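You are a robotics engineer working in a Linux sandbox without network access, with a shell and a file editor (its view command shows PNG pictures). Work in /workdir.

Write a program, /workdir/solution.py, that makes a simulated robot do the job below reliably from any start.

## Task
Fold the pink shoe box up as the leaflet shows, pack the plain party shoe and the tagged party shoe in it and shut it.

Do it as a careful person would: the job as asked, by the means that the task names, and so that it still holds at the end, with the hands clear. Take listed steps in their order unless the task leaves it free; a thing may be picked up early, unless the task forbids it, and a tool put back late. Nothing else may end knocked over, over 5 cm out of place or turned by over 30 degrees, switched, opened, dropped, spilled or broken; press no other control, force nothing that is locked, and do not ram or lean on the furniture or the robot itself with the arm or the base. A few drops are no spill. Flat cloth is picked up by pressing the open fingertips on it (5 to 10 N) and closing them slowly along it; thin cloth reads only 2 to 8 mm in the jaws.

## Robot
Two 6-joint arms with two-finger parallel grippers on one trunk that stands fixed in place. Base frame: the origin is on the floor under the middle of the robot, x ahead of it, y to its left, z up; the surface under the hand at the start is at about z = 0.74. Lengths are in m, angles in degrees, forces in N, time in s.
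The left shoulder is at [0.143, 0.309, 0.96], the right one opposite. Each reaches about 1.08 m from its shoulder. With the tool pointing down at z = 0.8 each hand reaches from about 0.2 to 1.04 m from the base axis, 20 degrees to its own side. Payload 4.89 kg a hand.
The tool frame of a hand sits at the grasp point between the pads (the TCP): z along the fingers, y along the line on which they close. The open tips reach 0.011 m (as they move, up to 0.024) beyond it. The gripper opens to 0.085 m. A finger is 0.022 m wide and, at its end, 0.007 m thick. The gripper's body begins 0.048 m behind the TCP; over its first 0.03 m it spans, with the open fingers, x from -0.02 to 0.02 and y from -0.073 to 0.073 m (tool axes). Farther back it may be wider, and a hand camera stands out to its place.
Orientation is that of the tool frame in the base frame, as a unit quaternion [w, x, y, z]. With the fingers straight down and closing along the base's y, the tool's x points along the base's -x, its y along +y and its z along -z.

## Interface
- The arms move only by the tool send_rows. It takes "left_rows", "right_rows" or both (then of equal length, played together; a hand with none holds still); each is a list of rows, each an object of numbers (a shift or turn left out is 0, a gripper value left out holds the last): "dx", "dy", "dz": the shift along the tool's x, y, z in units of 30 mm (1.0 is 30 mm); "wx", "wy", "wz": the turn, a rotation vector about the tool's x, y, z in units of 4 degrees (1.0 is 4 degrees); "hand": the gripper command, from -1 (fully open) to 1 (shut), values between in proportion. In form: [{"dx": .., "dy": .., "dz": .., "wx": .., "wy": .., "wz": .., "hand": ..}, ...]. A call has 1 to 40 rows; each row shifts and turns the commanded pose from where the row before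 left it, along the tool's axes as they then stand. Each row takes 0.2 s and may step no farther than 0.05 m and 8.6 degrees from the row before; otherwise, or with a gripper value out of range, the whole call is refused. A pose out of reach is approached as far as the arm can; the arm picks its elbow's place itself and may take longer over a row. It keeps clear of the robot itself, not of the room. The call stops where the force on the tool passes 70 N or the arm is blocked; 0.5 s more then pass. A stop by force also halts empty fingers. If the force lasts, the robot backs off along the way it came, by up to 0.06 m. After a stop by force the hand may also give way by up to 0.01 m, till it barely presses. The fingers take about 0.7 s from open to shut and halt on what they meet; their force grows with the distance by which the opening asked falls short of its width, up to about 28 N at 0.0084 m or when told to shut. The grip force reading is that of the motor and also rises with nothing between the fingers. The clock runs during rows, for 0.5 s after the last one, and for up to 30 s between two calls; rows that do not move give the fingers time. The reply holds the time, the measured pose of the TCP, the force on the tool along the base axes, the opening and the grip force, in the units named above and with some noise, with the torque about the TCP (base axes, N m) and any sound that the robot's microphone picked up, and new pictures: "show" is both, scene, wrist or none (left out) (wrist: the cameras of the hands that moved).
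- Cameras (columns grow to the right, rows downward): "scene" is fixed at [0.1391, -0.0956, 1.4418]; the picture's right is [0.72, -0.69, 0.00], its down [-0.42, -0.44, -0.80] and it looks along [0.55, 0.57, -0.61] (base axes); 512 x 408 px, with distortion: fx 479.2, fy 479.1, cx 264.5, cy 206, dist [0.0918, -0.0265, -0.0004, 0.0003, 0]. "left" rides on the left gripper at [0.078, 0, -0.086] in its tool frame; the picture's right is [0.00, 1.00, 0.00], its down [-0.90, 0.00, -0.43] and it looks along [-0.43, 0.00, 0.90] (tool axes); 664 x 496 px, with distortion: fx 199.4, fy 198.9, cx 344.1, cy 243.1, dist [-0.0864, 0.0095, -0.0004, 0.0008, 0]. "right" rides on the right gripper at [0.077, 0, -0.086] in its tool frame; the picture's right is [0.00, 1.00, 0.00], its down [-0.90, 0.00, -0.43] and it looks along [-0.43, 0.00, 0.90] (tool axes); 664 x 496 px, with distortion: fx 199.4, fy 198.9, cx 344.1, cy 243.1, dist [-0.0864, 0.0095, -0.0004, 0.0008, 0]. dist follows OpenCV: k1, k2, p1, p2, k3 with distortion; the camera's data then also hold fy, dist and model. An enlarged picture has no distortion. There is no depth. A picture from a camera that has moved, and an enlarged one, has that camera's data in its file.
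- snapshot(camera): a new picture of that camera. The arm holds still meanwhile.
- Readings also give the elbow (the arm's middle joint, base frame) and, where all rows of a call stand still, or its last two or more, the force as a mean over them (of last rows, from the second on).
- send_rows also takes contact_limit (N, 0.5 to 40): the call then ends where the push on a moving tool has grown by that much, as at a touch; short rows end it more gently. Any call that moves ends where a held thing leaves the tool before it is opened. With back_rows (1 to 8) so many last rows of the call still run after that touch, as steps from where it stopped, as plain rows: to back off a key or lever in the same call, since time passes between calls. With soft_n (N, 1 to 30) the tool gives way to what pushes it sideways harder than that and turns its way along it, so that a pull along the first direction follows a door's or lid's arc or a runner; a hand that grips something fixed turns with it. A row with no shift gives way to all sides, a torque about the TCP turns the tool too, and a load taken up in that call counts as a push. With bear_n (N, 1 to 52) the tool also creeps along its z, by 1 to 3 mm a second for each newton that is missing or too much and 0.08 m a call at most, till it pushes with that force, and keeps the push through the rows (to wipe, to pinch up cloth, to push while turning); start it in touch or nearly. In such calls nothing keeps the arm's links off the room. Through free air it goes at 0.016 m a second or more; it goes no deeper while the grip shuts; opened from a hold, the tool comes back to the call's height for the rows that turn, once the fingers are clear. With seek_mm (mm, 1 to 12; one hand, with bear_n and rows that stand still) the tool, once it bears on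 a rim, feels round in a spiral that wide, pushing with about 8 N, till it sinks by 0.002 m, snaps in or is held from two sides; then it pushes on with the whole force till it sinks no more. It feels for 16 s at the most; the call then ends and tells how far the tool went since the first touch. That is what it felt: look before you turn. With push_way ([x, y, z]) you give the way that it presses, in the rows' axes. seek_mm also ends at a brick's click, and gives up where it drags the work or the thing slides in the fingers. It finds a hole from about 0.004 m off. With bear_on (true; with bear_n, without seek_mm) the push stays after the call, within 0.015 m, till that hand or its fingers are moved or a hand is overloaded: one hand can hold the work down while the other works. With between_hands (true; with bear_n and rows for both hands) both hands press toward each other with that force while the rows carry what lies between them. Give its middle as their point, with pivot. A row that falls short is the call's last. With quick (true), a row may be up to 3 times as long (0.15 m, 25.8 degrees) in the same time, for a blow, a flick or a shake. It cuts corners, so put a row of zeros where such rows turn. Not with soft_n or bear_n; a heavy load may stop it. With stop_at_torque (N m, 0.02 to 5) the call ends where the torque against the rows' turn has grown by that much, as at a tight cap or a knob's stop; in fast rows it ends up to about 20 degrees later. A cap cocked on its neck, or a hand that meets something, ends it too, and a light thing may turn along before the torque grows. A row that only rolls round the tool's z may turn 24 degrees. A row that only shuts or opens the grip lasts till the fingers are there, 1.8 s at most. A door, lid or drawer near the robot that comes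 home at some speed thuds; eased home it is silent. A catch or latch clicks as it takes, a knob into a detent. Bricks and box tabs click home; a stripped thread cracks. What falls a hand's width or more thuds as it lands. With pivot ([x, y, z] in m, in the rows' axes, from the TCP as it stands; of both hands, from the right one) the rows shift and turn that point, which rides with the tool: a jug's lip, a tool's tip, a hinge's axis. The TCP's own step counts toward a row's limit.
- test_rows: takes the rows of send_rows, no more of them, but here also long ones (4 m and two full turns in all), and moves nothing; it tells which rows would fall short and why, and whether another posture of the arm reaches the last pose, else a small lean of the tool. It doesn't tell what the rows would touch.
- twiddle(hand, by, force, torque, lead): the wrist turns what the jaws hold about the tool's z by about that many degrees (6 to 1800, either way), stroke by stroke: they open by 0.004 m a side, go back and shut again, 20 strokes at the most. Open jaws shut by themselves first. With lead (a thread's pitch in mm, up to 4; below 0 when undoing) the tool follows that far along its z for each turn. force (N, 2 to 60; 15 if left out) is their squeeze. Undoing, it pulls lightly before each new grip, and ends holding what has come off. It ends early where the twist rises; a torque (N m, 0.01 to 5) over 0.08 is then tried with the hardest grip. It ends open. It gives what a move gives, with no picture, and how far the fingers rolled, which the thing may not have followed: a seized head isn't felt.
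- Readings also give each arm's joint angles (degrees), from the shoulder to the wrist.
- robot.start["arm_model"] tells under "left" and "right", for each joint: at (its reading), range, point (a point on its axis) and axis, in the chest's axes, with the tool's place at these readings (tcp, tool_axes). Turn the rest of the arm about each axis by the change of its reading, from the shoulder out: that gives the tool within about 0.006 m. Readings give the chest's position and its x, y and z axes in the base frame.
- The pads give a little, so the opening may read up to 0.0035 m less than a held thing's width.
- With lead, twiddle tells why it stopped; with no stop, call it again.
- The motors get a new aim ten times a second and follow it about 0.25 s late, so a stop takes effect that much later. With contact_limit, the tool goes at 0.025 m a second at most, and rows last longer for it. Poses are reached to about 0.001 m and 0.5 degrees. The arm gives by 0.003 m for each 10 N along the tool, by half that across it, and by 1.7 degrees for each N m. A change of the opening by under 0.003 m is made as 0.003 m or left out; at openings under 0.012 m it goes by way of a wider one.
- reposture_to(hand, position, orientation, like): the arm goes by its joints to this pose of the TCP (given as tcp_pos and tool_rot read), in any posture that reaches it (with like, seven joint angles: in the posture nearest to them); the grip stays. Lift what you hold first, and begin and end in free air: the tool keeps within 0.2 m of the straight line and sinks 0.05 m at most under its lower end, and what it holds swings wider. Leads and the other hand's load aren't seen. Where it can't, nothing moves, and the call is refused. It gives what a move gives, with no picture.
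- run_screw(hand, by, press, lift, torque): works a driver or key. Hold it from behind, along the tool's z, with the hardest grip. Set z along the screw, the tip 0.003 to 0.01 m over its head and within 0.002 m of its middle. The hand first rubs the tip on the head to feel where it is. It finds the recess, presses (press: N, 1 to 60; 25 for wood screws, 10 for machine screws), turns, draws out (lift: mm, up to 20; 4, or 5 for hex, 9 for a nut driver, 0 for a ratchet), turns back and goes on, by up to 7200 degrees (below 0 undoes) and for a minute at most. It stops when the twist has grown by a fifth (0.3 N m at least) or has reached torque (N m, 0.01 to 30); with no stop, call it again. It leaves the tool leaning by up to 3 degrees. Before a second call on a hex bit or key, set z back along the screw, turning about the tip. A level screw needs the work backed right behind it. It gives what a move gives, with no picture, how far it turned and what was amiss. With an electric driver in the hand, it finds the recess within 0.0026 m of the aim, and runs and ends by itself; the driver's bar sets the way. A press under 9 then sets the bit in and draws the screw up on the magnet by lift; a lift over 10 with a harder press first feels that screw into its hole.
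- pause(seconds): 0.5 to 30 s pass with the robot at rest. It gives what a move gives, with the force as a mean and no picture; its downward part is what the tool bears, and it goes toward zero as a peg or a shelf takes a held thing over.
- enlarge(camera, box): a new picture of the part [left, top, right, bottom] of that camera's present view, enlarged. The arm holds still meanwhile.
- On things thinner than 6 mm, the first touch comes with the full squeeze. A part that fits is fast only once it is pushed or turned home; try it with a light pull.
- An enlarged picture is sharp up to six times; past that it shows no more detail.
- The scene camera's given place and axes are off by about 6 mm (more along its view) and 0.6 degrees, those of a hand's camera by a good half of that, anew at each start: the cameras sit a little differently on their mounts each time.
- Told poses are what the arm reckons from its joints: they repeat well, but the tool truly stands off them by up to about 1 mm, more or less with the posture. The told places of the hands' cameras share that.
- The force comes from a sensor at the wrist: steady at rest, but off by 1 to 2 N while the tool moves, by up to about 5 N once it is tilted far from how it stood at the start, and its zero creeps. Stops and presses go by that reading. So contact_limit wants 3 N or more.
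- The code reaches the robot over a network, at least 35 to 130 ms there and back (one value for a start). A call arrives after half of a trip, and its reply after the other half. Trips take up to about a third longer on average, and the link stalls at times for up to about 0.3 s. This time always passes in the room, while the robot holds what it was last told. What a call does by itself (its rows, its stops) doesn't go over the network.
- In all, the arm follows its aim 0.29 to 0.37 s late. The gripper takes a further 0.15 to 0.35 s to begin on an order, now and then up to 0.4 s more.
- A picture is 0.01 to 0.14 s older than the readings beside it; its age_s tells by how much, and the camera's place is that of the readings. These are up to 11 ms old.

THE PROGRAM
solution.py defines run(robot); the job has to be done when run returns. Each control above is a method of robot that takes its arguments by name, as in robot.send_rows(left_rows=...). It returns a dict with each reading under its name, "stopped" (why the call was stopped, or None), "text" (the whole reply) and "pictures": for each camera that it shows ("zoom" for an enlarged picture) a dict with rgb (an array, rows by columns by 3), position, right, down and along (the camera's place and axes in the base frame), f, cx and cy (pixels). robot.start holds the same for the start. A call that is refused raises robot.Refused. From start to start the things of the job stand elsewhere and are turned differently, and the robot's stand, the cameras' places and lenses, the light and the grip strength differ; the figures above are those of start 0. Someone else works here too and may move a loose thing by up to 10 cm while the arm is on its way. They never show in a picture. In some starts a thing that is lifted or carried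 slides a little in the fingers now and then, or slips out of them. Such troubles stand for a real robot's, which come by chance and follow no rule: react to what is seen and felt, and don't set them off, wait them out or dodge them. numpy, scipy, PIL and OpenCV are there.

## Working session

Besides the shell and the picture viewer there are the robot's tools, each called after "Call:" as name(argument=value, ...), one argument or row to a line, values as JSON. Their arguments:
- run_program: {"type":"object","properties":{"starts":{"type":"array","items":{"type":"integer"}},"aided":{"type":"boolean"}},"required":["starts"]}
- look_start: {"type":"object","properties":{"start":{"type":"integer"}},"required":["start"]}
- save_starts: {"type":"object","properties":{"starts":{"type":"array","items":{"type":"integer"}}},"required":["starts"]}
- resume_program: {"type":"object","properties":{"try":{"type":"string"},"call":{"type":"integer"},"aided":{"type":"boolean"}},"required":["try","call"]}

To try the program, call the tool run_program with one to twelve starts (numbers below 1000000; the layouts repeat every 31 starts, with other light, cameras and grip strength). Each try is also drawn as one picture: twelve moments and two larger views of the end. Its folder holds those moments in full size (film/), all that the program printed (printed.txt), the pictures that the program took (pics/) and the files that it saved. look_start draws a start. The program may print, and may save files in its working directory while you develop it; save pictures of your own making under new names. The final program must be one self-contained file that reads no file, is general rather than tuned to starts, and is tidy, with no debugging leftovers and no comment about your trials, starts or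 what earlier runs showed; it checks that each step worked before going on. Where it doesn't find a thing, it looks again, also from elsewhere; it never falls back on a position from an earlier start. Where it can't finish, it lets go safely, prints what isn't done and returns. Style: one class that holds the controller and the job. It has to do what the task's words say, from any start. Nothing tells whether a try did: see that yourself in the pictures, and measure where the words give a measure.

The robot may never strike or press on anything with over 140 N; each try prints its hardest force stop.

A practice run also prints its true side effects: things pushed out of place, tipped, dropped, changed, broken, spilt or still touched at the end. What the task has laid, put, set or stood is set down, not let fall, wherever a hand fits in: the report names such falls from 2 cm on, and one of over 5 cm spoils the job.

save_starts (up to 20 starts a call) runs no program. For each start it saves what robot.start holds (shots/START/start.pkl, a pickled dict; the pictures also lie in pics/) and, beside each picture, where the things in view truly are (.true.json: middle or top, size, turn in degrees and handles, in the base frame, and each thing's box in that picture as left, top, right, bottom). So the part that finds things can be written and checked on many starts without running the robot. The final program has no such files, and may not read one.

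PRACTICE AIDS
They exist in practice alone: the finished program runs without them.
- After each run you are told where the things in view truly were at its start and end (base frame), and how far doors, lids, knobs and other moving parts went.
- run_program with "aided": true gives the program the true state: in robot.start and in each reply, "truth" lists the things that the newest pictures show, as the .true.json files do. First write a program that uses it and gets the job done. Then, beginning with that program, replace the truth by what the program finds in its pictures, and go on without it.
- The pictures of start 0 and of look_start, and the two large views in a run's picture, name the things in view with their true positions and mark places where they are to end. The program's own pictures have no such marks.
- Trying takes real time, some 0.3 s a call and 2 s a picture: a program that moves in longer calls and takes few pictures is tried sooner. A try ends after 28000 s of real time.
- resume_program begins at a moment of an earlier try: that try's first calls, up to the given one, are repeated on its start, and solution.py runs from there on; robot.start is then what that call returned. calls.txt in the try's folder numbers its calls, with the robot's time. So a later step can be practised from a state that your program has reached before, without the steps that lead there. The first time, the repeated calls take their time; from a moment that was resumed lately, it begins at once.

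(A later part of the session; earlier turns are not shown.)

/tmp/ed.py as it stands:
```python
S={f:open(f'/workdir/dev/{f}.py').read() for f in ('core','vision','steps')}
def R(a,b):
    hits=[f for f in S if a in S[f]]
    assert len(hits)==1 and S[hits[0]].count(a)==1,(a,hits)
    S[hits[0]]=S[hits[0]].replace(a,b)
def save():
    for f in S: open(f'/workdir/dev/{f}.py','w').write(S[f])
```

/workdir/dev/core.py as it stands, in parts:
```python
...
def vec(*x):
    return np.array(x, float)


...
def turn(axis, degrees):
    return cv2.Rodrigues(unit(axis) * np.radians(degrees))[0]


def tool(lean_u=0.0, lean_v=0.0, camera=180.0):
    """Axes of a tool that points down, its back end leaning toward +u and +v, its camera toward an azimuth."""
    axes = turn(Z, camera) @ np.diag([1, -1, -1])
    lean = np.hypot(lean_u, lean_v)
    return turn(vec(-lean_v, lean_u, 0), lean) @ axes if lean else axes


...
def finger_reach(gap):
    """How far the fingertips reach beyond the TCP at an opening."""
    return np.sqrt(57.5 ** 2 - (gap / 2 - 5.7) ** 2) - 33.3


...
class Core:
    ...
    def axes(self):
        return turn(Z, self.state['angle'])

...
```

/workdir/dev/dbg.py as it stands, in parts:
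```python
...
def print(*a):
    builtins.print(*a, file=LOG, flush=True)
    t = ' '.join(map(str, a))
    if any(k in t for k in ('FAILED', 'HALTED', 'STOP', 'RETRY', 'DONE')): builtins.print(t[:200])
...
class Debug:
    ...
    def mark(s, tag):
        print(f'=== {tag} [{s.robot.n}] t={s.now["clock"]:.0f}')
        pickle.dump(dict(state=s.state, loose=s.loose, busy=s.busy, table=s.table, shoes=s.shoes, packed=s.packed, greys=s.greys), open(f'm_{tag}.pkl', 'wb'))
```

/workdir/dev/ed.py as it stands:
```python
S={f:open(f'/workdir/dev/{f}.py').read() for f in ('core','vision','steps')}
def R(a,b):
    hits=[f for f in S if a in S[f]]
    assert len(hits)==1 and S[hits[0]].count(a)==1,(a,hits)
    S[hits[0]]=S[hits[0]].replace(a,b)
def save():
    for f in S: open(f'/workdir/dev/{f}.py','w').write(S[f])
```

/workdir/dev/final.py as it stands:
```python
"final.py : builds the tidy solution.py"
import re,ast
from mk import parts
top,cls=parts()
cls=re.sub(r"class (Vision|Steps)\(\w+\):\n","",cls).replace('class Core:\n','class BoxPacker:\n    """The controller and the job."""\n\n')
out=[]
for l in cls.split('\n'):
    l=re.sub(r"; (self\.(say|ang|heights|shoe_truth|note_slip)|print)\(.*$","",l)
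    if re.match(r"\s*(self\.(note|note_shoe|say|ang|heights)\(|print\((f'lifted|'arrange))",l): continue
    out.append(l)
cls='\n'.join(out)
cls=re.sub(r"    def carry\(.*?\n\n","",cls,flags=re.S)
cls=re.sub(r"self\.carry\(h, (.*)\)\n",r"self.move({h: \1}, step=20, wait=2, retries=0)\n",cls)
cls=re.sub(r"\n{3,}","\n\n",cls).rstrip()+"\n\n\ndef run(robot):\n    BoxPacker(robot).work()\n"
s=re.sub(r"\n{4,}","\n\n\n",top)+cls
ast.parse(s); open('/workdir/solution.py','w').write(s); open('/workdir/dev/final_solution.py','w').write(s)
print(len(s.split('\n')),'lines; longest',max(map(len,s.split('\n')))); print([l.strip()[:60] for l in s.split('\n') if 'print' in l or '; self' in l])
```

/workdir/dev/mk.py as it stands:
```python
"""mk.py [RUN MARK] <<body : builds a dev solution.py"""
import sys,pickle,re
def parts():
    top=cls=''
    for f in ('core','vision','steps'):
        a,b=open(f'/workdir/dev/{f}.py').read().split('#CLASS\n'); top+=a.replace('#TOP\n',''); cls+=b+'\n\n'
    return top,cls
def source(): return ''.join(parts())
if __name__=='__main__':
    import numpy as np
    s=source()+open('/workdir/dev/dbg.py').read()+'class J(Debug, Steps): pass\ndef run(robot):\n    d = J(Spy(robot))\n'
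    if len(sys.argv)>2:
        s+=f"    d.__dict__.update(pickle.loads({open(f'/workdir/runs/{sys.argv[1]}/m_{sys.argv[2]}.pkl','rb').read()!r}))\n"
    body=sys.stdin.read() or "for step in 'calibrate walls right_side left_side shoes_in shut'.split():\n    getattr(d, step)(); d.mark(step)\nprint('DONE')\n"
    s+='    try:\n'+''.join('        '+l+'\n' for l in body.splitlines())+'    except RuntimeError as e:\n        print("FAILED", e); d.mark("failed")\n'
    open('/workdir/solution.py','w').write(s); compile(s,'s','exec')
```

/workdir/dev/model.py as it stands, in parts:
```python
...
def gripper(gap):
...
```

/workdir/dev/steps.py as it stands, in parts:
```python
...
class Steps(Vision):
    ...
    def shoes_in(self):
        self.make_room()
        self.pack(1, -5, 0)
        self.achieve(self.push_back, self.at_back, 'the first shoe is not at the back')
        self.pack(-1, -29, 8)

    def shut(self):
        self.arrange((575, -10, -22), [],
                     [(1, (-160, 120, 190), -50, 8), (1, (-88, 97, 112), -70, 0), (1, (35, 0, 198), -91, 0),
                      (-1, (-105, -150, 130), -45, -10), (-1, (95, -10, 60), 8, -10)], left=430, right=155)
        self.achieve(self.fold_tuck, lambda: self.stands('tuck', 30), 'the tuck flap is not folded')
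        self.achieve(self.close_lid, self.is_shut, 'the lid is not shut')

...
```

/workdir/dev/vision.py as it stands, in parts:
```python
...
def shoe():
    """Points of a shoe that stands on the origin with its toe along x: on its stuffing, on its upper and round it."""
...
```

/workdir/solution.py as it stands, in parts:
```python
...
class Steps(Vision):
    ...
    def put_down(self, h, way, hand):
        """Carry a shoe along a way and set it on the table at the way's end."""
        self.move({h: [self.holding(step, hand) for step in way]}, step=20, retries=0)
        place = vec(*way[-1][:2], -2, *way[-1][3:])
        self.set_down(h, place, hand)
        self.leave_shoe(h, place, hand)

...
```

```bash
cd /workdir; grep -H -A6 "stance 4" runs/08*/log.txt runs/09*/log.txt runs/10*/log.txt | cut -c1-200 | head -50; sed -n 1,40p dev/model.py
```

```text
runs/080_start63/log.txt:stance 45 0
runs/080_start63/log.txt-[17] shoe 1.56 [280.7 262.5 0. -17.2 0. ] ERRplain[1.6 0.4 0. ] -3 t0
runs/080_start63/log.txt-[20] fetched |l [233 277 17] F[ 0 0 -2] w40.3
runs/080_start63/log.txt-[23] down |l [ 32 255 17] F[ 2 -0 0] w40.3
runs/080_start63/log.txt-[28] look 661/715 min0.90 d[-0.4 -0. ] ERR[-0.4 -0.1] 0.0
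runs/080_start63/log.txt-[28] shoe 0.05 [-59.3 12.1 2.6 86. 0. ]
runs/080_start63/log.txt-   S  plain[ 82. 256.  20.] h2 t0 z[0.74, 0.78] tagge[ 271. -138.   20.] h18 t0 z[0.74, 0.78]
--
runs/081_start38/log.txt:stance 40 0
runs/081_start38/log.txt-[205] shoe 1.58 [273.3 229.8 0. -18.4 0. ] ERRplain[-1.1 0.6 0. ] -1 t0
runs/081_start38/log.txt-[208] fetched |l [266 234 18] F[1 2 4] w39.8
runs/081_start38/log.txt-[211] look 199/236 min0.84 d[ 0.2 -0.4] ERR[1.4 0.1] -0.4
runs/081_start38/log.txt-[213] down |l [-5 9 21] F[ 1 -1 4] w39.8 STOP in row 10 (left hand): the force on the tool changed by as much as was asked; the commanded pose now lies on the row's line, as f
runs/081_start38/log.txt-[218] look 602/684 min0.85 d[-0.6 0.5] ERR[0.8 0.5] -0.5
runs/081_start38/log.txt-[218] shoe 1.53 [ -5.2 -0.4 2.6 -91.4 0. ] ERRplain[-0.8 1.5 -0.4] -3 t0
--
runs/081_start43/log.txt:stance 40 0
runs/081_start43/log.txt-[215] shoe 1.79 [299.8 256.3 0. 21.6 0. ] ERRplain[-3.2 2. 0. ] -2 t0
runs/081_start43/log.txt-[218] fetched |l [292 252 16] F[ 1 -0 0] w40.0
runs/081_start43/log.txt-[221] look 227/285 min0.79 d[17.2 8.1] ERR[-0.1 -0.5] -0.1
runs/081_start43/log.txt-[223] down |l [-5 7 20] F[ 0 1 -0] w40.0
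runs/081_start43/log.txt-[228] look 587/702 min0.83 d[0. 0.1] ERR[ 0. -0.4] 0.2
runs/081_start43/log.txt-[228] shoe 1.42 [ -5.9 -4.3 2.6 -90. 0. ] ERRplain[ 0.3 1.4 -0.4] -2 t0
--
runs/086_start17/log.txt:stance 40 0
runs/086_start17/log.txt-[216] shoe 1.69 [310.4 205.3 0. 0.2 0. ] ERRplain[0.8 2. 0. ] -1 t0
runs/086_start17/log.txt-[219] fetched |l [303 207 18] F[-0 -0 1] w40.5
runs/086_start17/log.txt-[222] look 207/232 min0.89 d[ 5.6 -1.9] ERR[-0.5 0.4] -0.2
runs/086_start17/log.txt-[224] down |l [-4 9 21] F[ 0 -0 3] w40.5
runs/086_start17/log.txt-[229] look 618/677 min0.90 d[ 0. -0.3] ERR[-0.5 0.1] 0.0
runs/086_start17/log.txt-[229] shoe 1.71 [ -6.3 2.4 2.6 -91.4 0. ] ERRplain[-0.2 1. -0.4] -2 t0
--
runs/102_start17/log.txt:stance 40 0
runs/102_start17/log.txt-[217] shoe 1.73 [308.3 208.5 0. -0. 0. ] ERRplain[0.1 0.8 0. ] -2 t0
runs/102_start17/log.txt-[220] fetched |l [301 209 18] F[-1 -0 1] w40.5
runs/102_start17/log.txt-[221] slip -15 0.69 TRUE[-0.2 -2.3 20. ] t0
runs/102_start17/log.txt-[224] slip 43 0.67 TRUE[-0.2 -1.8 19. ] t1
runs/102_start17/log.txt-[225] look 206/241 min0.85 d[ 4.7 -2.1] ERR[-0.4 0.1] -0.4
runs/102_start17/log.txt-[227] down |l [-4 50 81] F[ 1 1 -1] w40.5 STOP in row 3 (left hand): the force on the tool changed by as much as was asked; the commanded pose now lies on the row's line, as f
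"offline clearance and reach model"
import sys,pickle,json,numpy as np,cv2
sys.path.insert(0,'/workdir/dev')
from core import *
np.set_printoptions(precision=1, suppress=True, linewidth=220)
def frame(z,x):
    z=unit(z); x=unit(x-z*(x@z)); return np.column_stack([x,np.cross(z,x),z])
def boxpts(c,h,R=np.eye(3),d=5):
    ax=[np.linspace(-x,x,max(2,int(np.ceil(2*x/d))+1)) for x in h]
    P=np.stack(np.meshgrid(*ax,indexing='ij'),-1).reshape(-1,3)
    P=P[(np.abs(np.abs(P)-h)<1e-6).any(1)]
    return P@R.T+c
def bar(a,b,hx,r):
    a,b=vec(0,*a),vec(0,*b); R=frame(b-a,U); return boxpts((a+b)/2,vec(hx,r,np.linalg.norm(b-a)/2+r*.7),R)
def cyl(r,z0,z1):
    a=np.arange(0,360,12); return np.array([[r*cos(x),r*sin(x),z] for x in a for z in np.arange(z0,z1+1,8)])
def gripper(gap):
    "points in the tool frame (TCP origin), by part"
    t=finger_reach(gap); g=gap/2; parts={}
    jz=t-44; ang=np.degrees(np.arcsin((g-5.7)/57.5)); a=39.8-ang
    el=vec(30.6+31.5*cos(a)+3.76*sin(a),-83.8+31.5*sin(a)-3.76*cos(a))
    f=boxpts(vec(0,g+3,t-18.7),vec(11,3,18.7),d=3); f2=boxpts(vec(0,g+7,t-30),vec(8,5,10),d=3)
    link=np.vstack([bar((g+7,jz),(g+25.7,jz-7),13.5,6.5),bar((g+25.7,jz-7),el,13.5,7),bar(el,(30.6,-83.8),6,7),bar((12.7,-77.3),(g+7,jz),19.5,6)])
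    m=vec(1,-1,1)
    parts['finger+']=np.vstack([f,f2]); parts['finger-']=np.vstack([f,f2])*m
    parts['link']=np.vstack([link,link*m])
    parts['body']=np.vstack([cyl(38,-142,-90),boxpts(vec(0,0,-78),vec(30,37,12),d=8)])
    parts['cam']=np.vstack([boxpts(vec(85,0,-101),vec(15,15,13),turn(V,-25.5)),boxpts(vec(57,0,-113),vec(22,5,5),turn(V,-25))])
    parts['plug']=boxpts(vec(-49,0,-108),vec(13,18,22))
    parts['wrist']=cyl(42,-290,-145)
    return parts
SHAPES={'wall':[(0,-105),(63,-105),(63,105),(0,105)],'ear':[(0,2),(60,2),(64,6),(64,44),(40,57),(0,60.5)],
 'outer':[(0,-70.5),(63,-70.5),(63,70.5),(0,70.5)],'top':[(0,-67),(6.7,-67),(6.7,67),(0,67)],'inner':[(0,-67),(60,-63.5),(60,63.5),(0,67)],
 'lid':[(0,-97),(134.5,-97),(134.5,97),(0,97)],'wing':[(0,0),(15,4),(29,15),(42,33),(53,58),(53,108),(0,126)],
 'tuck':[(0,-92),(37,-92),(51,-86),(57,-72),(57,72),(51,86),(37,92),(0,92)],'base':[(-69,-108),(69,-108),(69,108),(-69,108)]}
def panels(a):
    "name -> (origin, outward direction, direction along the crease, polygon)"
    g=lambda k:a.get(k,0); out={'base':(1.3*Z,U,V,SHAPES['base'])}
    def fold(o,d,n,ang): return o,cos(ang)*d+sin(ang)*n,cos(ang)*n-sin(ang)*d
    for nm,e in(('F',-1),('B',1)):
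```

```bash
cd /workdir/dev; cat > /tmp/t.py <<'EOF'
from model import *
G=gripper(40)
def holding(place,hand):
    place=vec(*place); shoe=turn(Z,place[3])@turn(V,place[4]); axes=shoe@hand
    return place[:3]+shoe@vec(-8,0,18)-axes[:,2]*finger_reach(46),axes
def clear(P):
    d=np.hypot(np.maximum(np.abs(P[:,1]-105)-4.6,0),np.maximum(P[:,2]-65,0)); return d.min()
for name,way in dict(now=[(35,90,18),(35,56,18),(-17,52,18),(-12,35,0),(-2,2.6,0)],new=[(35,90,18),(35,56,18),(-17,52,18),(-3,35,0),(0,2.6,0)]).items():
  for lean in (15,25,30,35,40,45):
    out=[]
    for a,b in zip(way,way[1:]):
        m={k:99 for k in ('cam','link','body')}
        for v,z,p in np.linspace(a,b,9):
            t,R=holding((-5,v,z,-90,p),tool(-lean))
            for k in m: m[k]=min(m[k],clear(G[k]@R.T+t))
        out.append(' '.join(f'{v:3.0f}' for v in m.values()))
    print(name,lean,' | '.join(out))
# the shoe's own clearance
S=np.array([(x,z) for x,z in ((-83,2),(-83,36),(83,2),(85,10),(-70,0),(60,0))],float)
for way in ([(-17,52,18),(-12,35,0),(-2,2.6,0)],[(-17,52,18),(-3,35,0),(0,2.6,0)]):
  for a,b in zip(way,way[1:]):
    for v,z,p in np.linspace(a,b,3):
        P=np.column_stack([S[:,0],0*S[:,0],S[:,1]])@(turn(Z,-90)@turn(V,p)).T+(0,v,z); print(v,z,p,P[:4,1:].round().tolist())
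EOF
PYTHONPATH=. python3 /tmp/t.py
```

```text
Traceback (most recent call last):
  File "/tmp/t.py", line 1, in <module>
    from model import *
  File "/workdir/dev/model.py", line 2, in <module>
    import sys,pickle,json,numpy as np,cv2
ModuleNotFoundError: No module named 'cv2'
```

```bash
cd /workdir/dev; echo $PYTHONPATH; cp /tmp/t.py t35.py; python3 t35.py
```

```text
now 15  99  67  99 |  99  67  99 |  65  78  84 |  35  60  54
now 25  99  60  97 |  99  60  97 |  46  70  68 |  26  47  38
now 30  99  57  91 |  89  57  91 |  37  65  60 |  24  40  30
now 35  95  53  86 |  79  53  86 |  30  59  52 |  22  32  22
now 40  90  49  81 |  69  49  81 |  26  53  44 |  22  24  14
now 45  84  46  75 |  58  46  75 |  23  46  36 |  22  16   6
new 15  99  67  99 |  99  67  99 |  66  70  78 |  36  58  52
new 25  99  60  97 |  99  60  97 |  49  62  63 |  28  45  36
new 30  99  57  91 |  89  57  91 |  42  57  55 |  25  38  28
new 35  95  53  86 |  79  53  86 |  37  52  47 |  24  31  20
new 40  90  49  81 |  69  49  81 |  34  46  39 |  24  23  12
new 45  84  46  75 |  58  46  75 |  31  39  31 |  27  14   4
-17.0 52.0 18.0 [[61.0, 80.0], [51.0, 112.0], [-97.0, 28.0], [-101.0, 35.0]]
-14.5 43.5 9.0 [[67.0, 58.0], [62.0, 92.0], [-97.0, 32.0], [-100.0, 40.0]]
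-12.0 35.0 0.0 [[71.0, 37.0], [71.0, 71.0], [-95.0, 37.0], [-97.0, 45.0]]
-12.0 35.0 0.0 [[71.0, 37.0], [71.0, 71.0], [-95.0, 37.0], [-97.0, 45.0]]
-7.0 18.8 0.0 [[76.0, 21.0], [76.0, 55.0], [-90.0, 21.0], [-92.0, 29.0]]
-2.0 2.6 0.0 [[81.0, 5.0], [81.0, 39.0], [-85.0, 5.0], [-87.0, 13.0]]
-17.0 52.0 18.0 [[61.0, 80.0], [51.0, 112.0], [-97.0, 28.0], [-101.0, 35.0]]
-10.0 43.5 9.0 [[72.0, 58.0], [66.0, 92.0], [-92.0, 32.0], [-96.0, 40.0]]
-3.0 35.0 0.0 [[80.0, 37.0], [80.0, 71.0], [-86.0, 37.0], [-88.0, 45.0]]
-3.0 35.0 0.0 [[80.0, 37.0], [80.0, 71.0], [-86.0, 37.0], [-88.0, 45.0]]
-1.5 18.8 0.0 [[82.0, 21.0], [82.0, 55.0], [-84.0, 21.0], [-86.0, 29.0]]
0.0 2.6 0.0 [[83.0, 5.0], [83.0, 39.0], [-83.0, 5.0], [-85.0, 13.0]]
```

```bash
cd /workdir; grep "===" runs/102_start19/log.txt; python3 dev/mk.py 102_start19 left_side <<'EOF'
d.shoes_in(); d.mark('shoes_in'); d.shut(); d.mark('shut'); print('DONE')
EOF
```

```text
=== calibrate [17] t=32
=== walls [78] t=190
=== right_side [123] t=313
=== left_side [181] t=456
=== failed [252] t=578
```

Call:
resume_program(
  try="102_start19",
  call=181,
  aided=true,
)

```text
start 19: the program ran to its end; ended at 699 s after 121 calls; force stops 0; side effects: none; picture: runs/106_start19/film.png
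truly, at the start (base frame, m): pink shoe box middle [0.659, -0.015, 0.741], turned -136.0 degrees; plain party shoe middle [0.993, 0.033, 0.76], turned -48.0 degrees; pink shoe box inside top [0.662, -0.018, 0.743], turned -136.0 degrees; tagged party shoe middle [0.654, -0.319, 0.76], turned -45.0 degrees; pink shoe box right lid wing middle [0.712, -0.244, 0.741], turned to 0.0 degrees (shut 90.0, open 0.0); pink shoe box right back ear middle [0.63, -0.181, 0.741], turned to 0.0 degrees (shut 90.0, open 0.0); steel shank middle [0.557, -0.524, 0.779], turned 135.0 degrees; pink shoe box front wall middle [0.59, 0.057, 0.741], turned to 0.0 degrees (shut 90.0, open 0.0); pink shoe box left front ear middle [0.689, 0.151, 0.741], turned to -0.0 degrees (shut 90.0, open 0.0); pink shoe box right inner wall middle [0.509, -0.16, 0.741], turned to 0.0 degrees (shut 90.0, open 0.0); pink shoe box lid middle [0.798, -0.159, 0.741], turned to -0.0 degrees (shut 90.0, open 0.0); pink shoe box right wall top middle [0.533, -0.136, 0.741], turned to 0.0 degrees (shut 90.0, open 0.0); leather sole middle [0.473, -0.552, 0.782], turned 135.0 degrees; pink shoe box tuck flap middle [0.864, -0.227, 0.741], turned to -0.0 degrees (shut 90.0, open 0.0); sole rest middle [0.491, -0.534, 0.77], turned 135.0 degrees; pink shoe box right outer wall middle [0.559, -0.112, 0.741], turned to 0.0 degrees (shut 90.0, open 0.0)
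truly, at the end (base frame, m): pink shoe box right wall top middle [0.594, -0.127, 0.805], turned to 87.3 degrees (shut 90.0, open 0.0); pink shoe box left wall top middle [0.672, 0.068, 0.805], turned to 86.5 degrees (shut 90.0, open 0.0); pink shoe box right lid wing middle [0.596, -0.12, 0.779], turned to 88.4 degrees (shut 90.0, open 0.0); pink shoe box left lid wing middle [0.669, 0.062, 0.779], turned to 87.9 degrees (shut 90.0, open 0.0); pink shoe box right outer wall middle [0.593, -0.13, 0.773], turned to 89.6 degrees (shut 90.0, open 0.0); pink shoe box right inner wall middle [0.595, -0.124, 0.774], turned to 92.6 degrees (shut 90.0, open 0.0); pink shoe box left outer wall middle [0.673, 0.071, 0.773], turned to 89.6 degrees (shut 90.0, open 0.0); pink shoe box left inner wall middle [0.671, 0.065, 0.774], turned to 93.9 degrees (shut 90.0, open 0.0); pink shoe box lid middle [0.633, -0.03, 0.803], turned to 90.3 degrees (shut 90.0, open 0.0); pink shoe box tuck flap middle [0.571, -0.005, 0.773], turned to 89.3 degrees (shut 90.0, open 0.0); pink shoe box front wall middle [0.569, -0.004, 0.773], turned to 89.1 degrees (shut 90.0, open 0.0); pink shoe box back wall middle [0.696, -0.055, 0.773], turned to 91.2 degrees (shut 90.0, open 0.0); steel shank middle [0.557, -0.524, 0.779], turned 135.0 degrees; leather sole middle [0.473, -0.552, 0.782], turned 135.0 degrees
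truly, parts that move: pink shoe box right lid wing turns from 90 (shut) to 0 (open) degrees: 0 at the start, -0.1 to 95.7 on the way, 88.4 at the end; pink shoe box right back ear turns from 90 (shut) to 0 (open) degrees: 0 at the start, -58.3 to 153.4 on the way, 89.6 at the end; pink shoe box front wall turns from 90 (shut) to 0 (open) degrees: 0 at the start, 0 to 151.8 on the way, 89.1 at the end; pink shoe box left front ear turns from 90 (shut) to 0 (open) degrees: -0 at the start, -47.8 to 160 on the way, 89.6 at the end; pink shoe box right inner wall turns from 90 (shut) to 0 (open) degrees: 0 at the start, 0 to 125.6 on the way, 92.6 at the end; pink shoe box lid turns from 90 (shut) to 0 (open) degrees: -0 at the start, -2.2 to 90.3 on the way, 90.3 at the end; pink shoe box right wall top turns from 90 (shut) to 0 (open) degrees: 0 at the start, 0 to 91.2 on the way, 87.3 at the end; pink shoe box tuck flap turns from 90 (shut) to 0 (open) degrees: -0 at the start, -0 to 114.9 on the way, 89.3 at the end
[28] down |l [-4 5 25] F[ 0 1 -0] w38.6 STOP in row 10 (left hand): the force on the tool changed by as much as was asked; the commanded pose now lies on the row's line, as far along as the tool got
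DONE
```

```bash
cd /workdir; cut -c1-170 runs/106_start19/log.txt | head -50
```

```text
[2] look 505/613 min0.77 d[0.1 0. ] ERR[ 0.6 -0.2] 0.1
[2] shoe 0.85 [488.3 339.5 0. -14.9 0. ]
[2] shoe 1.06 [ 41.4 -181.7 0. -22.1 0. ]
arrange (620, 0, -42) [594.5 -24.3 -21.9] -18.3 -> [624.5  -6.3 -41.9] -0.0 [109.6  45.4] 0
[5] look 389/561 min0.60 d[5. 1.3] ERR[5.5 1.2] 0.5
[13] look 554/629 min0.85 d[-1. -0.8] ERR[ 0.3 -0.1] -0.1
arrange (620, 0, -42) [623.2  -6.3 -42.1] -0.0 -> [623.2  -6.3 -42.1] -0.0 [111.4  43.5] 0
[15] shoe 2.09 [250.3 278. 0. -9.1 0. ] ERRplain[2.4 1. 0. ] -3 t0
stance 35 0
[17] shoe 1.86 [251. 277.3 0. -8.3 0. ] ERRplain[3.1 0.3 0. ] -2 t0
[20] fetched |l [244 279 19] F[2 1 1] w41.7
[21] slip -10 1.01 TRUE[-3.  -1.9 20. ] t0
[24] look 170/292 min0.58 d[4.8 0.7] ERR[5.1 0.6] -1.4
[26] down |l [ -4 -14 70] F[ 1 1 -1] w38.6
[27] look 165/228 min0.72 d[-0.6 0.1] ERR[4.5 0.8] -1.2
[28] down |l [-4 5 25] F[ 0 1 -0] w38.6 STOP in row 10 (left hand): the force on the tool changed by as much as was asked; the commanded pose now lies on the row's line, 
[34] look 559/641 min0.83 d[-3.7 -0.2] ERR[-0. -0.1] -0.3
[34] shoe 1.26 [ -2.3 -0.3 2.6 -93. 0. ] ERRplain[-0.2 -0.2 -0.4] -4 t0
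   S  plain[-2. -0. 23.] h-89 t0 z[0.743, 0.783] tagge[ 233. -211.   20.] h-3 t0 z[0.74, 0.78]
[37] look 230/274 min0.79 d[1.7 1. ] ERR[1.7 0.9] -0.5
[39] spread |l [-15 0 19] F[-1 -0 5] w62.0
[44] look 542/646 min0.76 d[ 9.2 -1.8] ERR[0.1 0.6] -0.6
[44] shoe 1.24 [ 36.3 2.7 2.6 -86.2 0. ] ERRplain[-1.1 2.5 -0.4] -3 t0
[46] shoe 1.56 [ 230.6 -203.9 0. -1.2 0. ] ERRtagge[2.3 0.6 0. ] 0 t0
stance 15 0
[48] shoe 1.71 [ 228.5 -204.5 0. -1.2 0. ] ERRtagge[ 0.2 -0.1 0. ] 0 t0
[51] fetched |r [ 220 -205 17] F[-1 2 0] w43.7
[52] slip -3 1.56 TRUE[-0.2  1.5 20. ] t0
[55] look 292/329 min0.88 d[-0.9 0.3] ERR[-0.8 1. ] -0.5
[57] down |r [-30 15 72] F[-1 1 -1] w41.3
[58] look 238/272 min0.87 d[-0.8 2.9] ERR[-1. 0.3] 0.3 L=-45(0)
[59] down |r [-30 -9 29] F[-0 1 -0] w41.3
[65] look 502/636 min0.72 d[-2.1 -0.4] ERR[0.5 0.5] -0.5
[65] shoe 1.40 [-30.5 -1.6 2.6 90. 0. ] ERRtagge[-2.8 -2.5 -0.4] 0 t0
   S  plain[34.  1. 23.] h-83 t0 z[0.743, 0.783] tagge[-33.   1.  23.] h90 t0 z[0.743, 0.783]
=== shoes_in [65] t=570
[67] look 517/635 min0.72 d[ 0.1 -0. ] ERR[0.6 0.5] -0.5
arrange (575, -10, -22) [628.7  -9.  -44.5] -16.4 -> [607.7 -21.  -22. ] -1.0 [] 0
[70] look 340/417 min0.79 d[1.7 1.1] ERR[2.3 1.5] -0.4
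[78] look 525/637 min0.73 d[ 1.5 -0.5] ERR[-0. -0.1] 0.1
arrange (575, -10, -22) [609.  -22.1 -21.9] -1.1 -> [606.  -25.1 -21.9] -1.0 [] 0
[81] look 384/487 min0.76 d[0.3 0.9] ERR[0.3 0.8] 0.2
[85] tuck |l [ 45 -0 198] F[3 0 1] w2.7
[91] look 650/736 min0.83 d[26.8 1. ] ERR[1.2 0.3] -0.1 T=43(42)
[94] look 268/333 min0.74 d[-0.8 1.5] ERR[0.4 1.8] 0.5
[97] wings |l [ 32 94 136] F[1 3 0] w2.7 |r [ 34 -94 136] F[ 0 -1 -1] w2.7
[98] lid |l [-8 97 88] F[4 2 4] w2.7 |r [ -6 -97 87] F[-1 3 3] w2.7
[102] look 183/237 min0.77 d[0.5 1.4] ERR[-2.3 1.1] 0.5
[104] touch |l [-30 19 176] F[ 2 -0 1] w50.3 |r [ -8 -98 87] F[1 4 2] w2.7
[108] stop |l [-30 19 177] F[ 2 -1 2] w50.3 |r [82 -9 38] F[ 2 -0 2] w0.0
```

```bash
cd /workdir; python3 dev/mk.py </dev/null
```

```text
(no output)
```

Call:
run_program(
  starts=[93,40,50],
  aided=true,
)

```text
start 93: the program ran to its end; ended at 760 s after 325 calls; force stops 0; side effects: none; picture: runs/107_start93/film.png
truly, at the start (base frame, m): pink shoe box middle [0.549, 0.478, 0.741], turned -88.0 degrees; plain party shoe middle [0.742, 0.73, 0.76], turned 25.0 degrees; pink shoe box inside top [0.553, 0.478, 0.743], turned -88.0 degrees; tagged party shoe middle [0.647, 0.184, 0.76], turned 17.0 degrees; pink shoe box front wall middle [0.448, 0.474, 0.741], turned to 0.0 degrees (shut 90.0, open 0.0); pink shoe box left front ear middle [0.444, 0.61, 0.741], turned to -0.0 degrees (shut 90.0, open 0.0); pink shoe box right front ear middle [0.455, 0.338, 0.741], turned to -0.0 degrees (shut 90.0, open 0.0); pink shoe box left outer wall middle [0.543, 0.618, 0.741], turned to 0.0 degrees (shut 90.0, open 0.0); pink shoe box right outer wall middle [0.554, 0.338, 0.741], turned to 0.0 degrees (shut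 90.0, open 0.0); pink shoe box left wall top middle [0.542, 0.652, 0.741], turned to 0.0 degrees (shut 90.0, open 0.0); pink shoe box right wall top middle [0.555, 0.303, 0.741], turned to 0.0 degrees (shut 90.0, open 0.0); pink shoe box left inner wall middle [0.541, 0.687, 0.741], turned to 0.0 degrees (shut 90.0, open 0.0); pink shoe box back wall middle [0.649, 0.482, 0.741], turned to -0.0 degrees (shut 90.0, open 0.0); pink shoe box right inner wall middle [0.557, 0.269, 0.741], turned to 0.0 degrees (shut 90.0, open 0.0); pink shoe box left back ear middle [0.643, 0.617, 0.741], turned to 0.0 degrees (shut 90.0, open 0.0); pink shoe box right back ear middle [0.653, 0.346, 0.741], turned to 0.0 degrees (shut 90.0, open 0.0)
truly, at the end (base frame, m): pink shoe box right wall top middle [0.624, 0.143, 0.805], turned to 86.4 degrees (shut 90.0, open 0.0); pink shoe box left wall top middle [0.703, 0.338, 0.805], turned to 87.7 degrees (shut 90.0, open 0.0); pink shoe box right lid wing middle [0.626, 0.15, 0.779], turned to 88.2 degrees (shut 90.0, open 0.0); pink shoe box left lid wing middle [0.699, 0.332, 0.779], turned to 87.9 degrees (shut 90.0, open 0.0); pink shoe box right outer wall middle [0.623, 0.14, 0.773], turned to 89.6 degrees (shut 90.0, open 0.0); pink shoe box right inner wall middle [0.626, 0.146, 0.774], turned to 93.7 degrees (shut 90.0, open 0.0); pink shoe box left outer wall middle [0.704, 0.341, 0.773], turned to 89.6 degrees (shut 90.0, open 0.0); pink shoe box left inner wall middle [0.702, 0.335, 0.774], turned to 92.7 degrees (shut 90.0, open 0.0); pink shoe box lid middle [0.664, 0.241, 0.803], turned to 90.3 degrees (shut 90.0, open 0.0); pink shoe box tuck flap middle [0.602, 0.266, 0.773], turned to 89.3 degrees (shut 90.0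, open 0.0); pink shoe box front wall middle [0.599, 0.267, 0.773], turned to 89.1 degrees (shut 90.0, open 0.0); pink shoe box back wall middle [0.727, 0.215, 0.773], turned to 91.2 degrees (shut 90.0, open 0.0); leather sole middle [0.775, -0.055, 0.782], turned 180.0 degrees; steel shank middle [0.815, 0.023, 0.779], turned 180.0 degrees; sole rest middle [0.775, -0.03, 0.77], turned -180.0 degrees; unsoled court shoe middle [0.775, -0.179, 0.83], turned -179.0 degrees
truly, parts that move: pink shoe box front wall turns from 90 (shut) to 0 (open) degrees: 0 at the start, 0 to 147.9 on the way, 89.1 at the end; pink shoe box left front ear turns from 90 (shut) to 0 (open) degrees: -0 at the start, -31.9 to 161 on the way, 89.6 at the end; pink shoe box right front ear turns from 90 (shut) to 0 (open) degrees: -0 at the start, -31.9 to 156.3 on the way, 89.6 at the end; pink shoe box left outer wall turns from 90 (shut) to 0 (open) degrees: 0 at the start, 0 to 90.6 on the way, 89.6 at the end; pink shoe box right outer wall turns from 90 (shut) to 0 (open) degrees: 0 at the start, 0 to 91.8 on the way, 89.6 at the end; pink shoe box left wall top turns from 90 (shut) to 0 (open) degrees: 0 at the start, -0.8 to 92 on the way, 87.7 at the end; pink shoe box right wall top turns from 90 (shut) to 0 (open) degrees: 0 at the start, 0 to 90.4 on the way, 86.4 at the end; pink shoe box left inner wall turns from 90 (shut) to 0 (open) degrees: 0 at the start, 0 to 131.9 on the way, 92.7 at the end
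[142] pressed 2 |r [ 35 -101 12] F[-1 -2 3] w10.0 STOP in row 6 (right hand): the held thing left the tool; the commanded pose is now the measured one
[263] down |r [-30 -3 38] F[1 1 1] w41.6 STOP in row 8 (right hand): the force on the tool changed by as much as was asked; the commanded pose now lies on the row's line, as far along as the tool got
DONE

start 40: the program ran to its end; ended at 746 s after 323 calls; force stops 0; side effects: none; picture: runs/107_start40/film.png
truly, at the start (base frame, m): pink shoe box middle [0.675, -0.139, 0.742], turned -149.0 degrees; plain party shoe middle [0.974, -0.115, 0.76], turned -48.0 degrees; pink shoe box inside top [0.677, -0.143, 0.743], turned -149.0 degrees; tagged party shoe middle [0.6, -0.448, 0.76], turned -38.0 degrees; steel shank middle [0.557, -0.666, 0.779], turned 135.0 degrees; pink shoe box right lid wing middle [0.676, -0.374, 0.742], turned to 0.0 degrees (shut 90.0, open 0.0); leather sole middle [0.474, -0.693, 0.782], turned 135.0 degrees; pink shoe box right back ear middle [0.61, -0.295, 0.742], turned to 0.0 degrees (shut 90.0, open 0.0); sole rest middle [0.491, -0.675, 0.77], turned 135.0 degrees; pink shoe box right inner wall middle [0.496, -0.248, 0.742], turned to 0.0 degrees (shut 90.0, open 0.0); pink shoe box front wall middle [0.623, -0.054, 0.742], turned to 0.0 degrees (shut 90.0, open 0.0); pink shoe box right wall top middle [0.525, -0.23, 0.742], turned to 0.0 degrees (shut 90.0, open 0.0); pink shoe box right outer wall middle [0.555, -0.212, 0.742], turned to 0.0 degrees (shut 90.0, open 0.0); pink shoe box left front ear middle [0.74, 0.016, 0.742], turned to -0.0 degrees (shut 90.0, open 0.0); pink shoe box right front ear middle [0.507, -0.125, 0.742], turned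 to 0.0 degrees (shut 90.0, open 0.0); unsoled court shoe middle [0.386, -0.781, 0.83], turned 135.0 degrees
truly, at the end (base frame, m): pink shoe box right wall top middle [0.642, -0.216, 0.805], turned to 85.6 degrees (shut 90.0, open 0.0); pink shoe box left wall top middle [0.722, -0.021, 0.805], turned to 89.4 degrees (shut 90.0, open 0.0); pink shoe box right lid wing middle [0.643, -0.208, 0.779], turned to 88.5 degrees (shut 90.0, open 0.0); pink shoe box left lid wing middle [0.718, -0.028, 0.779], turned to 87.9 degrees (shut 90.0, open 0.0); pink shoe box right outer wall middle [0.64, -0.219, 0.773], turned to 89.6 degrees (shut 90.0, open 0.0); pink shoe box right inner wall middle [0.643, -0.213, 0.774], turned to 94.2 degrees (shut 90.0, open 0.0); pink shoe box left outer wall middle [0.723, -0.018, 0.773], turned to 89.6 degrees (shut 90.0, open 0.0); pink shoe box left inner wall middle [0.72, -0.024, 0.774], turned to 91.0 degrees (shut 90.0, open 0.0); pink shoe box lid middle [0.682, -0.119, 0.803], turned to 90.2 degrees (shut 90.0, open 0.0); pink shoe box tuck flap middle [0.62, -0.093, 0.773], turned to 89.5 degrees (shut 90.0, open 0.0); pink shoe box front wall middle [0.617, -0.092, 0.773], turned to 89.1 degrees (shut 90.0, open 0.0); pink shoe box back wall middle [0.745, -0.144, 0.773], turned to 91.2 degrees (shut 90.0, open 0.0)
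truly, parts that move: pink shoe box right lid wing turns from 90 (shut) to 0 (open) degrees: 0 at the start, -0.8 to 94.4 on the way, 88.5 at the end; pink shoe box right back ear turns from 90 (shut) to 0 (open) degrees: 0 at the start, -61.2 to 153.8 on the way, 89.6 at the end; pink shoe box right inner wall turns from 90 (shut) to 0 (open) degrees: 0 at the start, 0 to 123.8 on the way, 94.2 at the end; pink shoe box front wall turns from 90 (shut) to 0 (open) degrees: 0 at the start, 0 to 152.7 on the way, 89.1 at the end; pink shoe box right wall top turns from 90 (shut) to 0 (open) degrees: 0 at the start, 0 to 89.7 on the way, 85.6 at the end; pink shoe box right outer wall turns from 90 (shut) to 0 (open) degrees: 0 at the start, 0 to 90.9 on the way, 89.6 at the end; pink shoe box left front ear turns from 90 (shut) to 0 (open) degrees: -0 at the start, -51.1 to 160 on the way, 89.6 at the end; pink shoe box right front ear turns from 90 (shut) to 0 (open) degrees: 0 at the start, -51.1 to 157.4 on the way, 89.6 at the end
DONE

start 50: the program ran to its end; ended at 717 s after 313 calls; force stops 0; side effects: none; picture: runs/107_start50/film.png
truly, at the start (base frame, m): pink shoe box middle [0.659, -0.015, 0.741], turned -136.0 degrees; plain party shoe middle [0.993, 0.033, 0.76], turned -48.0 degrees; pink shoe box inside top [0.662, -0.018, 0.743], turned -136.0 degrees; tagged party shoe middle [0.654, -0.319, 0.76], turned -45.0 degrees; steel shank middle [0.557, -0.524, 0.779], turned 135.0 degrees; pink shoe box left front ear middle [0.689, 0.151, 0.741], turned to -0.0 degrees (shut 90.0, open 0.0); pink shoe box front wall middle [0.59, 0.057, 0.741], turned to 0.0 degrees (shut 90.0, open 0.0); pink shoe box right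 lid wing middle [0.712, -0.244, 0.741], turned to 0.0 degrees (shut 90.0, open 0.0); leather sole middle [0.474, -0.552, 0.782], turned 135.0 degrees; sole rest middle [0.491, -0.534, 0.77], turned 135.0 degrees; pink shoe box right back ear middle [0.63, -0.181, 0.741], turned to 0.0 degrees (shut 90.0, open 0.0); pink shoe box left outer wall middle [0.76, 0.082, 0.741], turned to 0.0 degrees (shut 90.0, open 0.0); pink shoe box left wall top middle [0.785, 0.106, 0.741], turned to 0.0 degrees (shut 90.0, open 0.0); pink shoe box right front ear middle [0.493, -0.038, 0.741], turned to -0.0 degrees (shut 90.0, open 0.0); pink shoe box left inner wall middle [0.81, 0.13, 0.741], turned to 0.0 degrees (shut 90.0, open 0.0); pink shoe box right inner wall middle [0.509, -0.16, 0.741], turned to 0.0 degrees (shut 90.0, open 0.0)
truly, at the end (base frame, m): pink shoe box right wall top middle [0.571, -0.132, 0.805], turned to 87.9 degrees (shut 90.0, open 0.0); pink shoe box left wall top middle [0.654, 0.061, 0.805], turned to 86.6 degrees (shut 90.0, open 0.0); pink shoe box right lid wing middle [0.573, -0.125, 0.779], turned to 87.9 degrees (shut 90.0, open 0.0); pink shoe box left lid wing middle [0.65, 0.054, 0.779], turned to 87.9 degrees (shut 90.0, open 0.0); pink shoe box right outer wall middle [0.57, -0.135, 0.773], turned to 89.6 degrees (shut 90.0, open 0.0); pink shoe box right inner wall middle [0.572, -0.129, 0.774], turned to 92.5 degrees (shut 90.0, open 0.0); pink shoe box left outer wall middle [0.655, 0.064, 0.773], turned to 89.6 degrees (shut 90.0, open 0.0); pink shoe box left inner wall middle [0.653, 0.058, 0.774], turned to 93.8 degrees (shut 90.0, open 0.0); pink shoe box lid middle [0.613, -0.036, 0.802], turned to 90.7 degrees (shut 90.0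, open 0.0); pink shoe box front wall middle [0.549, -0.008, 0.773], turned to 89.3 degrees (shut 90.0, open 0.0); pink shoe box tuck flap middle [0.552, -0.01, 0.772], turned to 89.0 degrees (shut 90.0, open 0.0); pink shoe box back wall middle [0.675, -0.063, 0.773], turned to 91.1 degrees (shut 90.0, open 0.0); steel shank middle [0.557, -0.524, 0.779], turned 135.0 degrees; leather sole middle [0.474, -0.552, 0.782], turned 135.0 degrees; sole rest middle [0.491, -0.534, 0.77], turned 135.0 degrees
truly, parts that move: pink shoe box left front ear turns from 90 (shut) to 0 (open) degrees: -0 at the start, -49.7 to 161.9 on the way, 89.6 at the end; pink shoe box front wall turns from 90 (shut) to 0 (open) degrees: 0 at the start, 0 to 152.3 on the way, 89.3 at the end; pink shoe box right lid wing turns from 90 (shut) to 0 (open) degrees: 0 at the start, 0 to 93.8 on the way, 87.9 at the end; pink shoe box right back ear turns from 90 (shut) to 0 (open) degrees: 0 at the start, -55.8 to 150.1 on the way, 89.6 at the end; pink shoe box left outer wall turns from 90 (shut) to 0 (open) degrees: 0 at the start, 0 to 90.6 on the way, 89.6 at the end; pink shoe box left wall top turns from 90 (shut) to 0 (open) degrees: 0 at the start, -0.8 to 91.5 on the way, 86.6 at the end; pink shoe box right front ear turns from 90 (shut) to 0 (open) degrees: -0 at the start, -49.7 to 157.5 on the way, 89.6 at the end; pink shoe box left inner wall turns from 90 (shut) to 0 (open) degrees: 0 at the start, 0 to 132.6 on the way, 93.8 at the end
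[200] HALTED |l [231 278 41] F[ 2 -1 3] w81.1 STOP in row 6 (left hand): the force on the tool changed by as much as was asked; the commanded pose now lies on the row's line, as far along as the tool 
[220] down |l [-5 9 22] F[ 0 -2 0] w40.6 STOP in row 10 (left hand): the force on the tool changed by as much as was asked; the commanded pose now lies on the row's line, as far along as the tool got
DONE
```

```bash
cd /workdir; awk '/=== left_side/,/=== shoes_in/' runs/107_start50/log.txt | cut -c1-150 | head -28; echo; awk '/=== left_side/,/=== shoes_in/' runs/107_start93/log.txt | cut -c1-150 | tail -14; grep -h NEAR runs/107*/log.txt | head -20
```

```text
=== left_side [181] t=460
[183] look 588/637 min0.88 d[0.1 0.1] ERR[-1.4 0.6] 0.0
[183] shoe 0.72 [563.2 290.7 0. -19.6 0. ]
[183] shoe 0.77 [ 149.8 -253. 0. 154.8 0. ] ERRtagge[-17.8 -0.3 0. ] 178 t0
arrange (620, 0, -42) [597.  -15.9 -22. ] -21.7 -> [624.   -3.9 -42. ] -0.0 [108.8  44.9] 0
[186] look 359/425 min0.74 d[ 0.1 -0.1] ERR[-1.3 0.6] 0.0
[194] look 594/649 min0.90 d[-0.9 -0.5] ERR[-1. -0.4] 0.0
arrange (620, 0, -42) [623.   -3.6 -42. ] -0.0 -> [623.   -3.6 -42. ] -0.0 [109.5  44.5] 0
[196] shoe 1.95 [249.4 275.5 0. -7.6 0. ] ERRplain[-1.3 0.6 0. ] -2 t0
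stance 30 0
[198] shoe 1.74 [249.4 275.5 0. -7.6 0. ] ERRplain[-1.3 0.6 0. ] -2 t0
[200] HALTED |l [231 278 41] F[ 2 -1 3] w81.1 STOP in row 6 (left hand): the force on the tool changed by as much as was asked; the commanded pose now
[205] look 599/654 min0.90 d[0. 0.1] ERR[-1. -0.3] 0.0
[205] shoe -0.19 [-30. 43.8 2.6 118.6 0. ]
   S  plain[214. 332.  20.] h-10 t0 z[0.74, 0.78] tagge[ 234. -214.   20.] h-3 t0 z[0.74, 0.78]
[207] shoe 1.76 [212.6 331.9 0. -13.2 0. ] ERRplain[-1.3 -0.2 0. ] -3 t0
stance 30 0
[209] shoe 1.76 [213.4 332.5 0. -10. 0. ] ERRplain[-0.7 0.6 0. ] 0 t0
[212] fetched |l [205 335 19] F[ 1 -0 3] w41.0
[213] slip -6 1.35 TRUE[ 0.8 -2.  20. ] t0
[216] look 210/236 min0.89 d[ 0.3 -0.2] ERR[-0.7 -0.6] -0.1
[218] down |l [ -5 -14 71] F[ 0 0 -1] w40.6
[219] look 172/194 min0.88 d[-1.1 -2.6] ERR[-1.7 -0.3] 0.4
[220] down |l [-5 9 22] F[ 0 -2 0] w40.6 STOP in row 10 (left hand): the force on the tool changed by as much as was asked; the commanded pose now lie
[226] look 593/654 min0.88 d[ 0.9 -0. ] ERR[-0.8 -0.3] 0.2
[226] shoe 1.60 [ -7.3 0.7 2.6 -92.2 0. ] ERRplain[-0.5 1.2 -0.4] -2 t0
   S  plain[-8.  0. 23.] h-90 t0 z[0.743, 0.783] tagge[ 233. -212.   20.] h-3 t0 z[0.74, 0.78]
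[229] look 252/282 min0.87 d[0.9 1. ] ERR[0.1 0.6] -0.0

[248] shoe 1.44 [ 34. 3.1 2.6 -84.6 0. ] ERRplain[-0.2 0.2 -0.4] -4 t0
[250] shoe 2.10 [ 165.7 -212.9 0. 19.8 0. ] ERRtagge[0.5 0.5 0. ] 2 t0
stance 40 0
[252] shoe 1.68 [ 168.6 -210.7 0. 18.2 0. ] ERRtagge[3.9 1.7 0. ] 0 t0
[255] fetched |r [ 161 -214 18] F[ 1 -0 -1] w42.0
[256] slip -12 0.75 TRUE[-2.9  2.2 20. ] t0
[259] look 293/338 min0.86 d[-0.4 0. ] ERR[-1.4 -0.1] 0.2
[261] down |r [-30 15 72] F[-0 0 -1] w41.6
[262] look 263/298 min0.88 d[-0.3 0.5] ERR[-1.7 0.4] 0.1
[263] down |r [-30 -3 38] F[1 1 1] w41.6 STOP in row 8 (right hand): the force on the tool changed by as much as was asked; the commanded pose now lie
[269] look 575/672 min0.83 d[-2.6 -1.6] ERR[-0.3 -0. ] 0.4
[269] shoe 1.44 [-35.1 0.8 2.6 85.2 0. ] ERRtagge[-3. 0. -0.4] -3 t0
   S  plain[34.  3. 23.] h-81 t0 z[0.743, 0.783] tagge[-35.   4.  23.] h89 t0 z[0.743, 0.783]
=== shoes_in [269] t=625
[63] NEAR right 41 (96.0, -583.0, 182.0)
```

```bash
cd /workdir/dev; python3 final.py; awk 'length>120{print FILENAME": "FNR": "$0}' ../solution.py
```

```text
1371 lines; longest 126
["print('aside', self.shoes[side], self.in_base([spot])[0], co", "print('The box is folded, packed and shut.')", 'print(f\'Stopped: {error}. Not done: {", ".join(name for _, n']
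../solution.py: 603:         spots = product(np.arange(table['front'], table['back'] - 100, 16), np.arange(table['right'], table['left'], 16), [0])
../solution.py: 780:         """How far the middle lines of shoes at the places keep from the zones (u, u, v, v) of the box at x, y, angle."""
../solution.py: 1051:         return place is not None and place[0] > least and (np.abs(np.abs(place[1:]) - (0, 2.6, 90, 0)) < (22, 3, 20, 9)).all()
../solution.py: 1162:                 self.put_down(h, [vec(*step) + (0, 0, dz, 0, 0) for step, dz in zip(way[3::-1], (40, 40, 40, 20))], hand)
```

```bash
cd /workdir/dev; cat > /tmp/e.py <<'EOF'
from ed import *
R("""        spots = product(np.arange(table['front'], table['back'] - 100, 16), np.arange(table['right'], table['left'], 16), [0])
        spots = np.array([*spots]) @ table['axes'].T + table['origin']
""","""        ahead, across = np.arange(table['front'], table['back'] - 100, 16), np.arange(table['right'], table['left'], 16)
        spots = np.array([*product(ahead, across, [0])]) @ table['axes'].T + table['origin']
""")
R("How far the middle lines of shoes at the places keep from the zones (u, u, v, v) of the box at x, y, angle.",
  "How far the middle lines of shoes at the places keep from the zones (u, u, v, v) of a box's place.")
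R("""        return place is not None and place[0] > least and (np.abs(np.abs(place[1:]) - (0, 2.6, 90, 0)) < (22, 3, 20, 9)).all()
""","""        if place is None or place[0] < least:
            return False
        return (np.abs(np.abs(place[1:]) - (0, 2.6, 90, 0)) < (22, 3, 20, 9)).all()
""")
R("""                self.put_down(h, [vec(*step) + (0, 0, dz, 0, 0) for step, dz in zip(way[3::-1], (40, 40, 40, 20))], hand)
""","""                self.put_down(h, np.array(way[3::-1]) + np.outer((40, 40, 40, 20), (0, 0, 1, 0, 0)), hand)
""")
save()
t=open('final.py').read().replace("(f'lifted|'arrange)","(f'lifted|'arrange|'aside)"); open('final.py','w').write(t)
EOF
PYTHONPATH=.:$PYTHONPATH python3 /tmp/e.py; python3 final.py; python3 -m pyflakes ../solution.py 2>&1 | head; for f in core vision steps; do cp $f.py ${f}_v16.py; done
```

```text
1372 lines; longest 120
["print('The box is folded, packed and shut.')", 'print(f\'Stopped: {error}. Not done: {", ".join(name for _, n']
python3.13: No module named pyflakes
```

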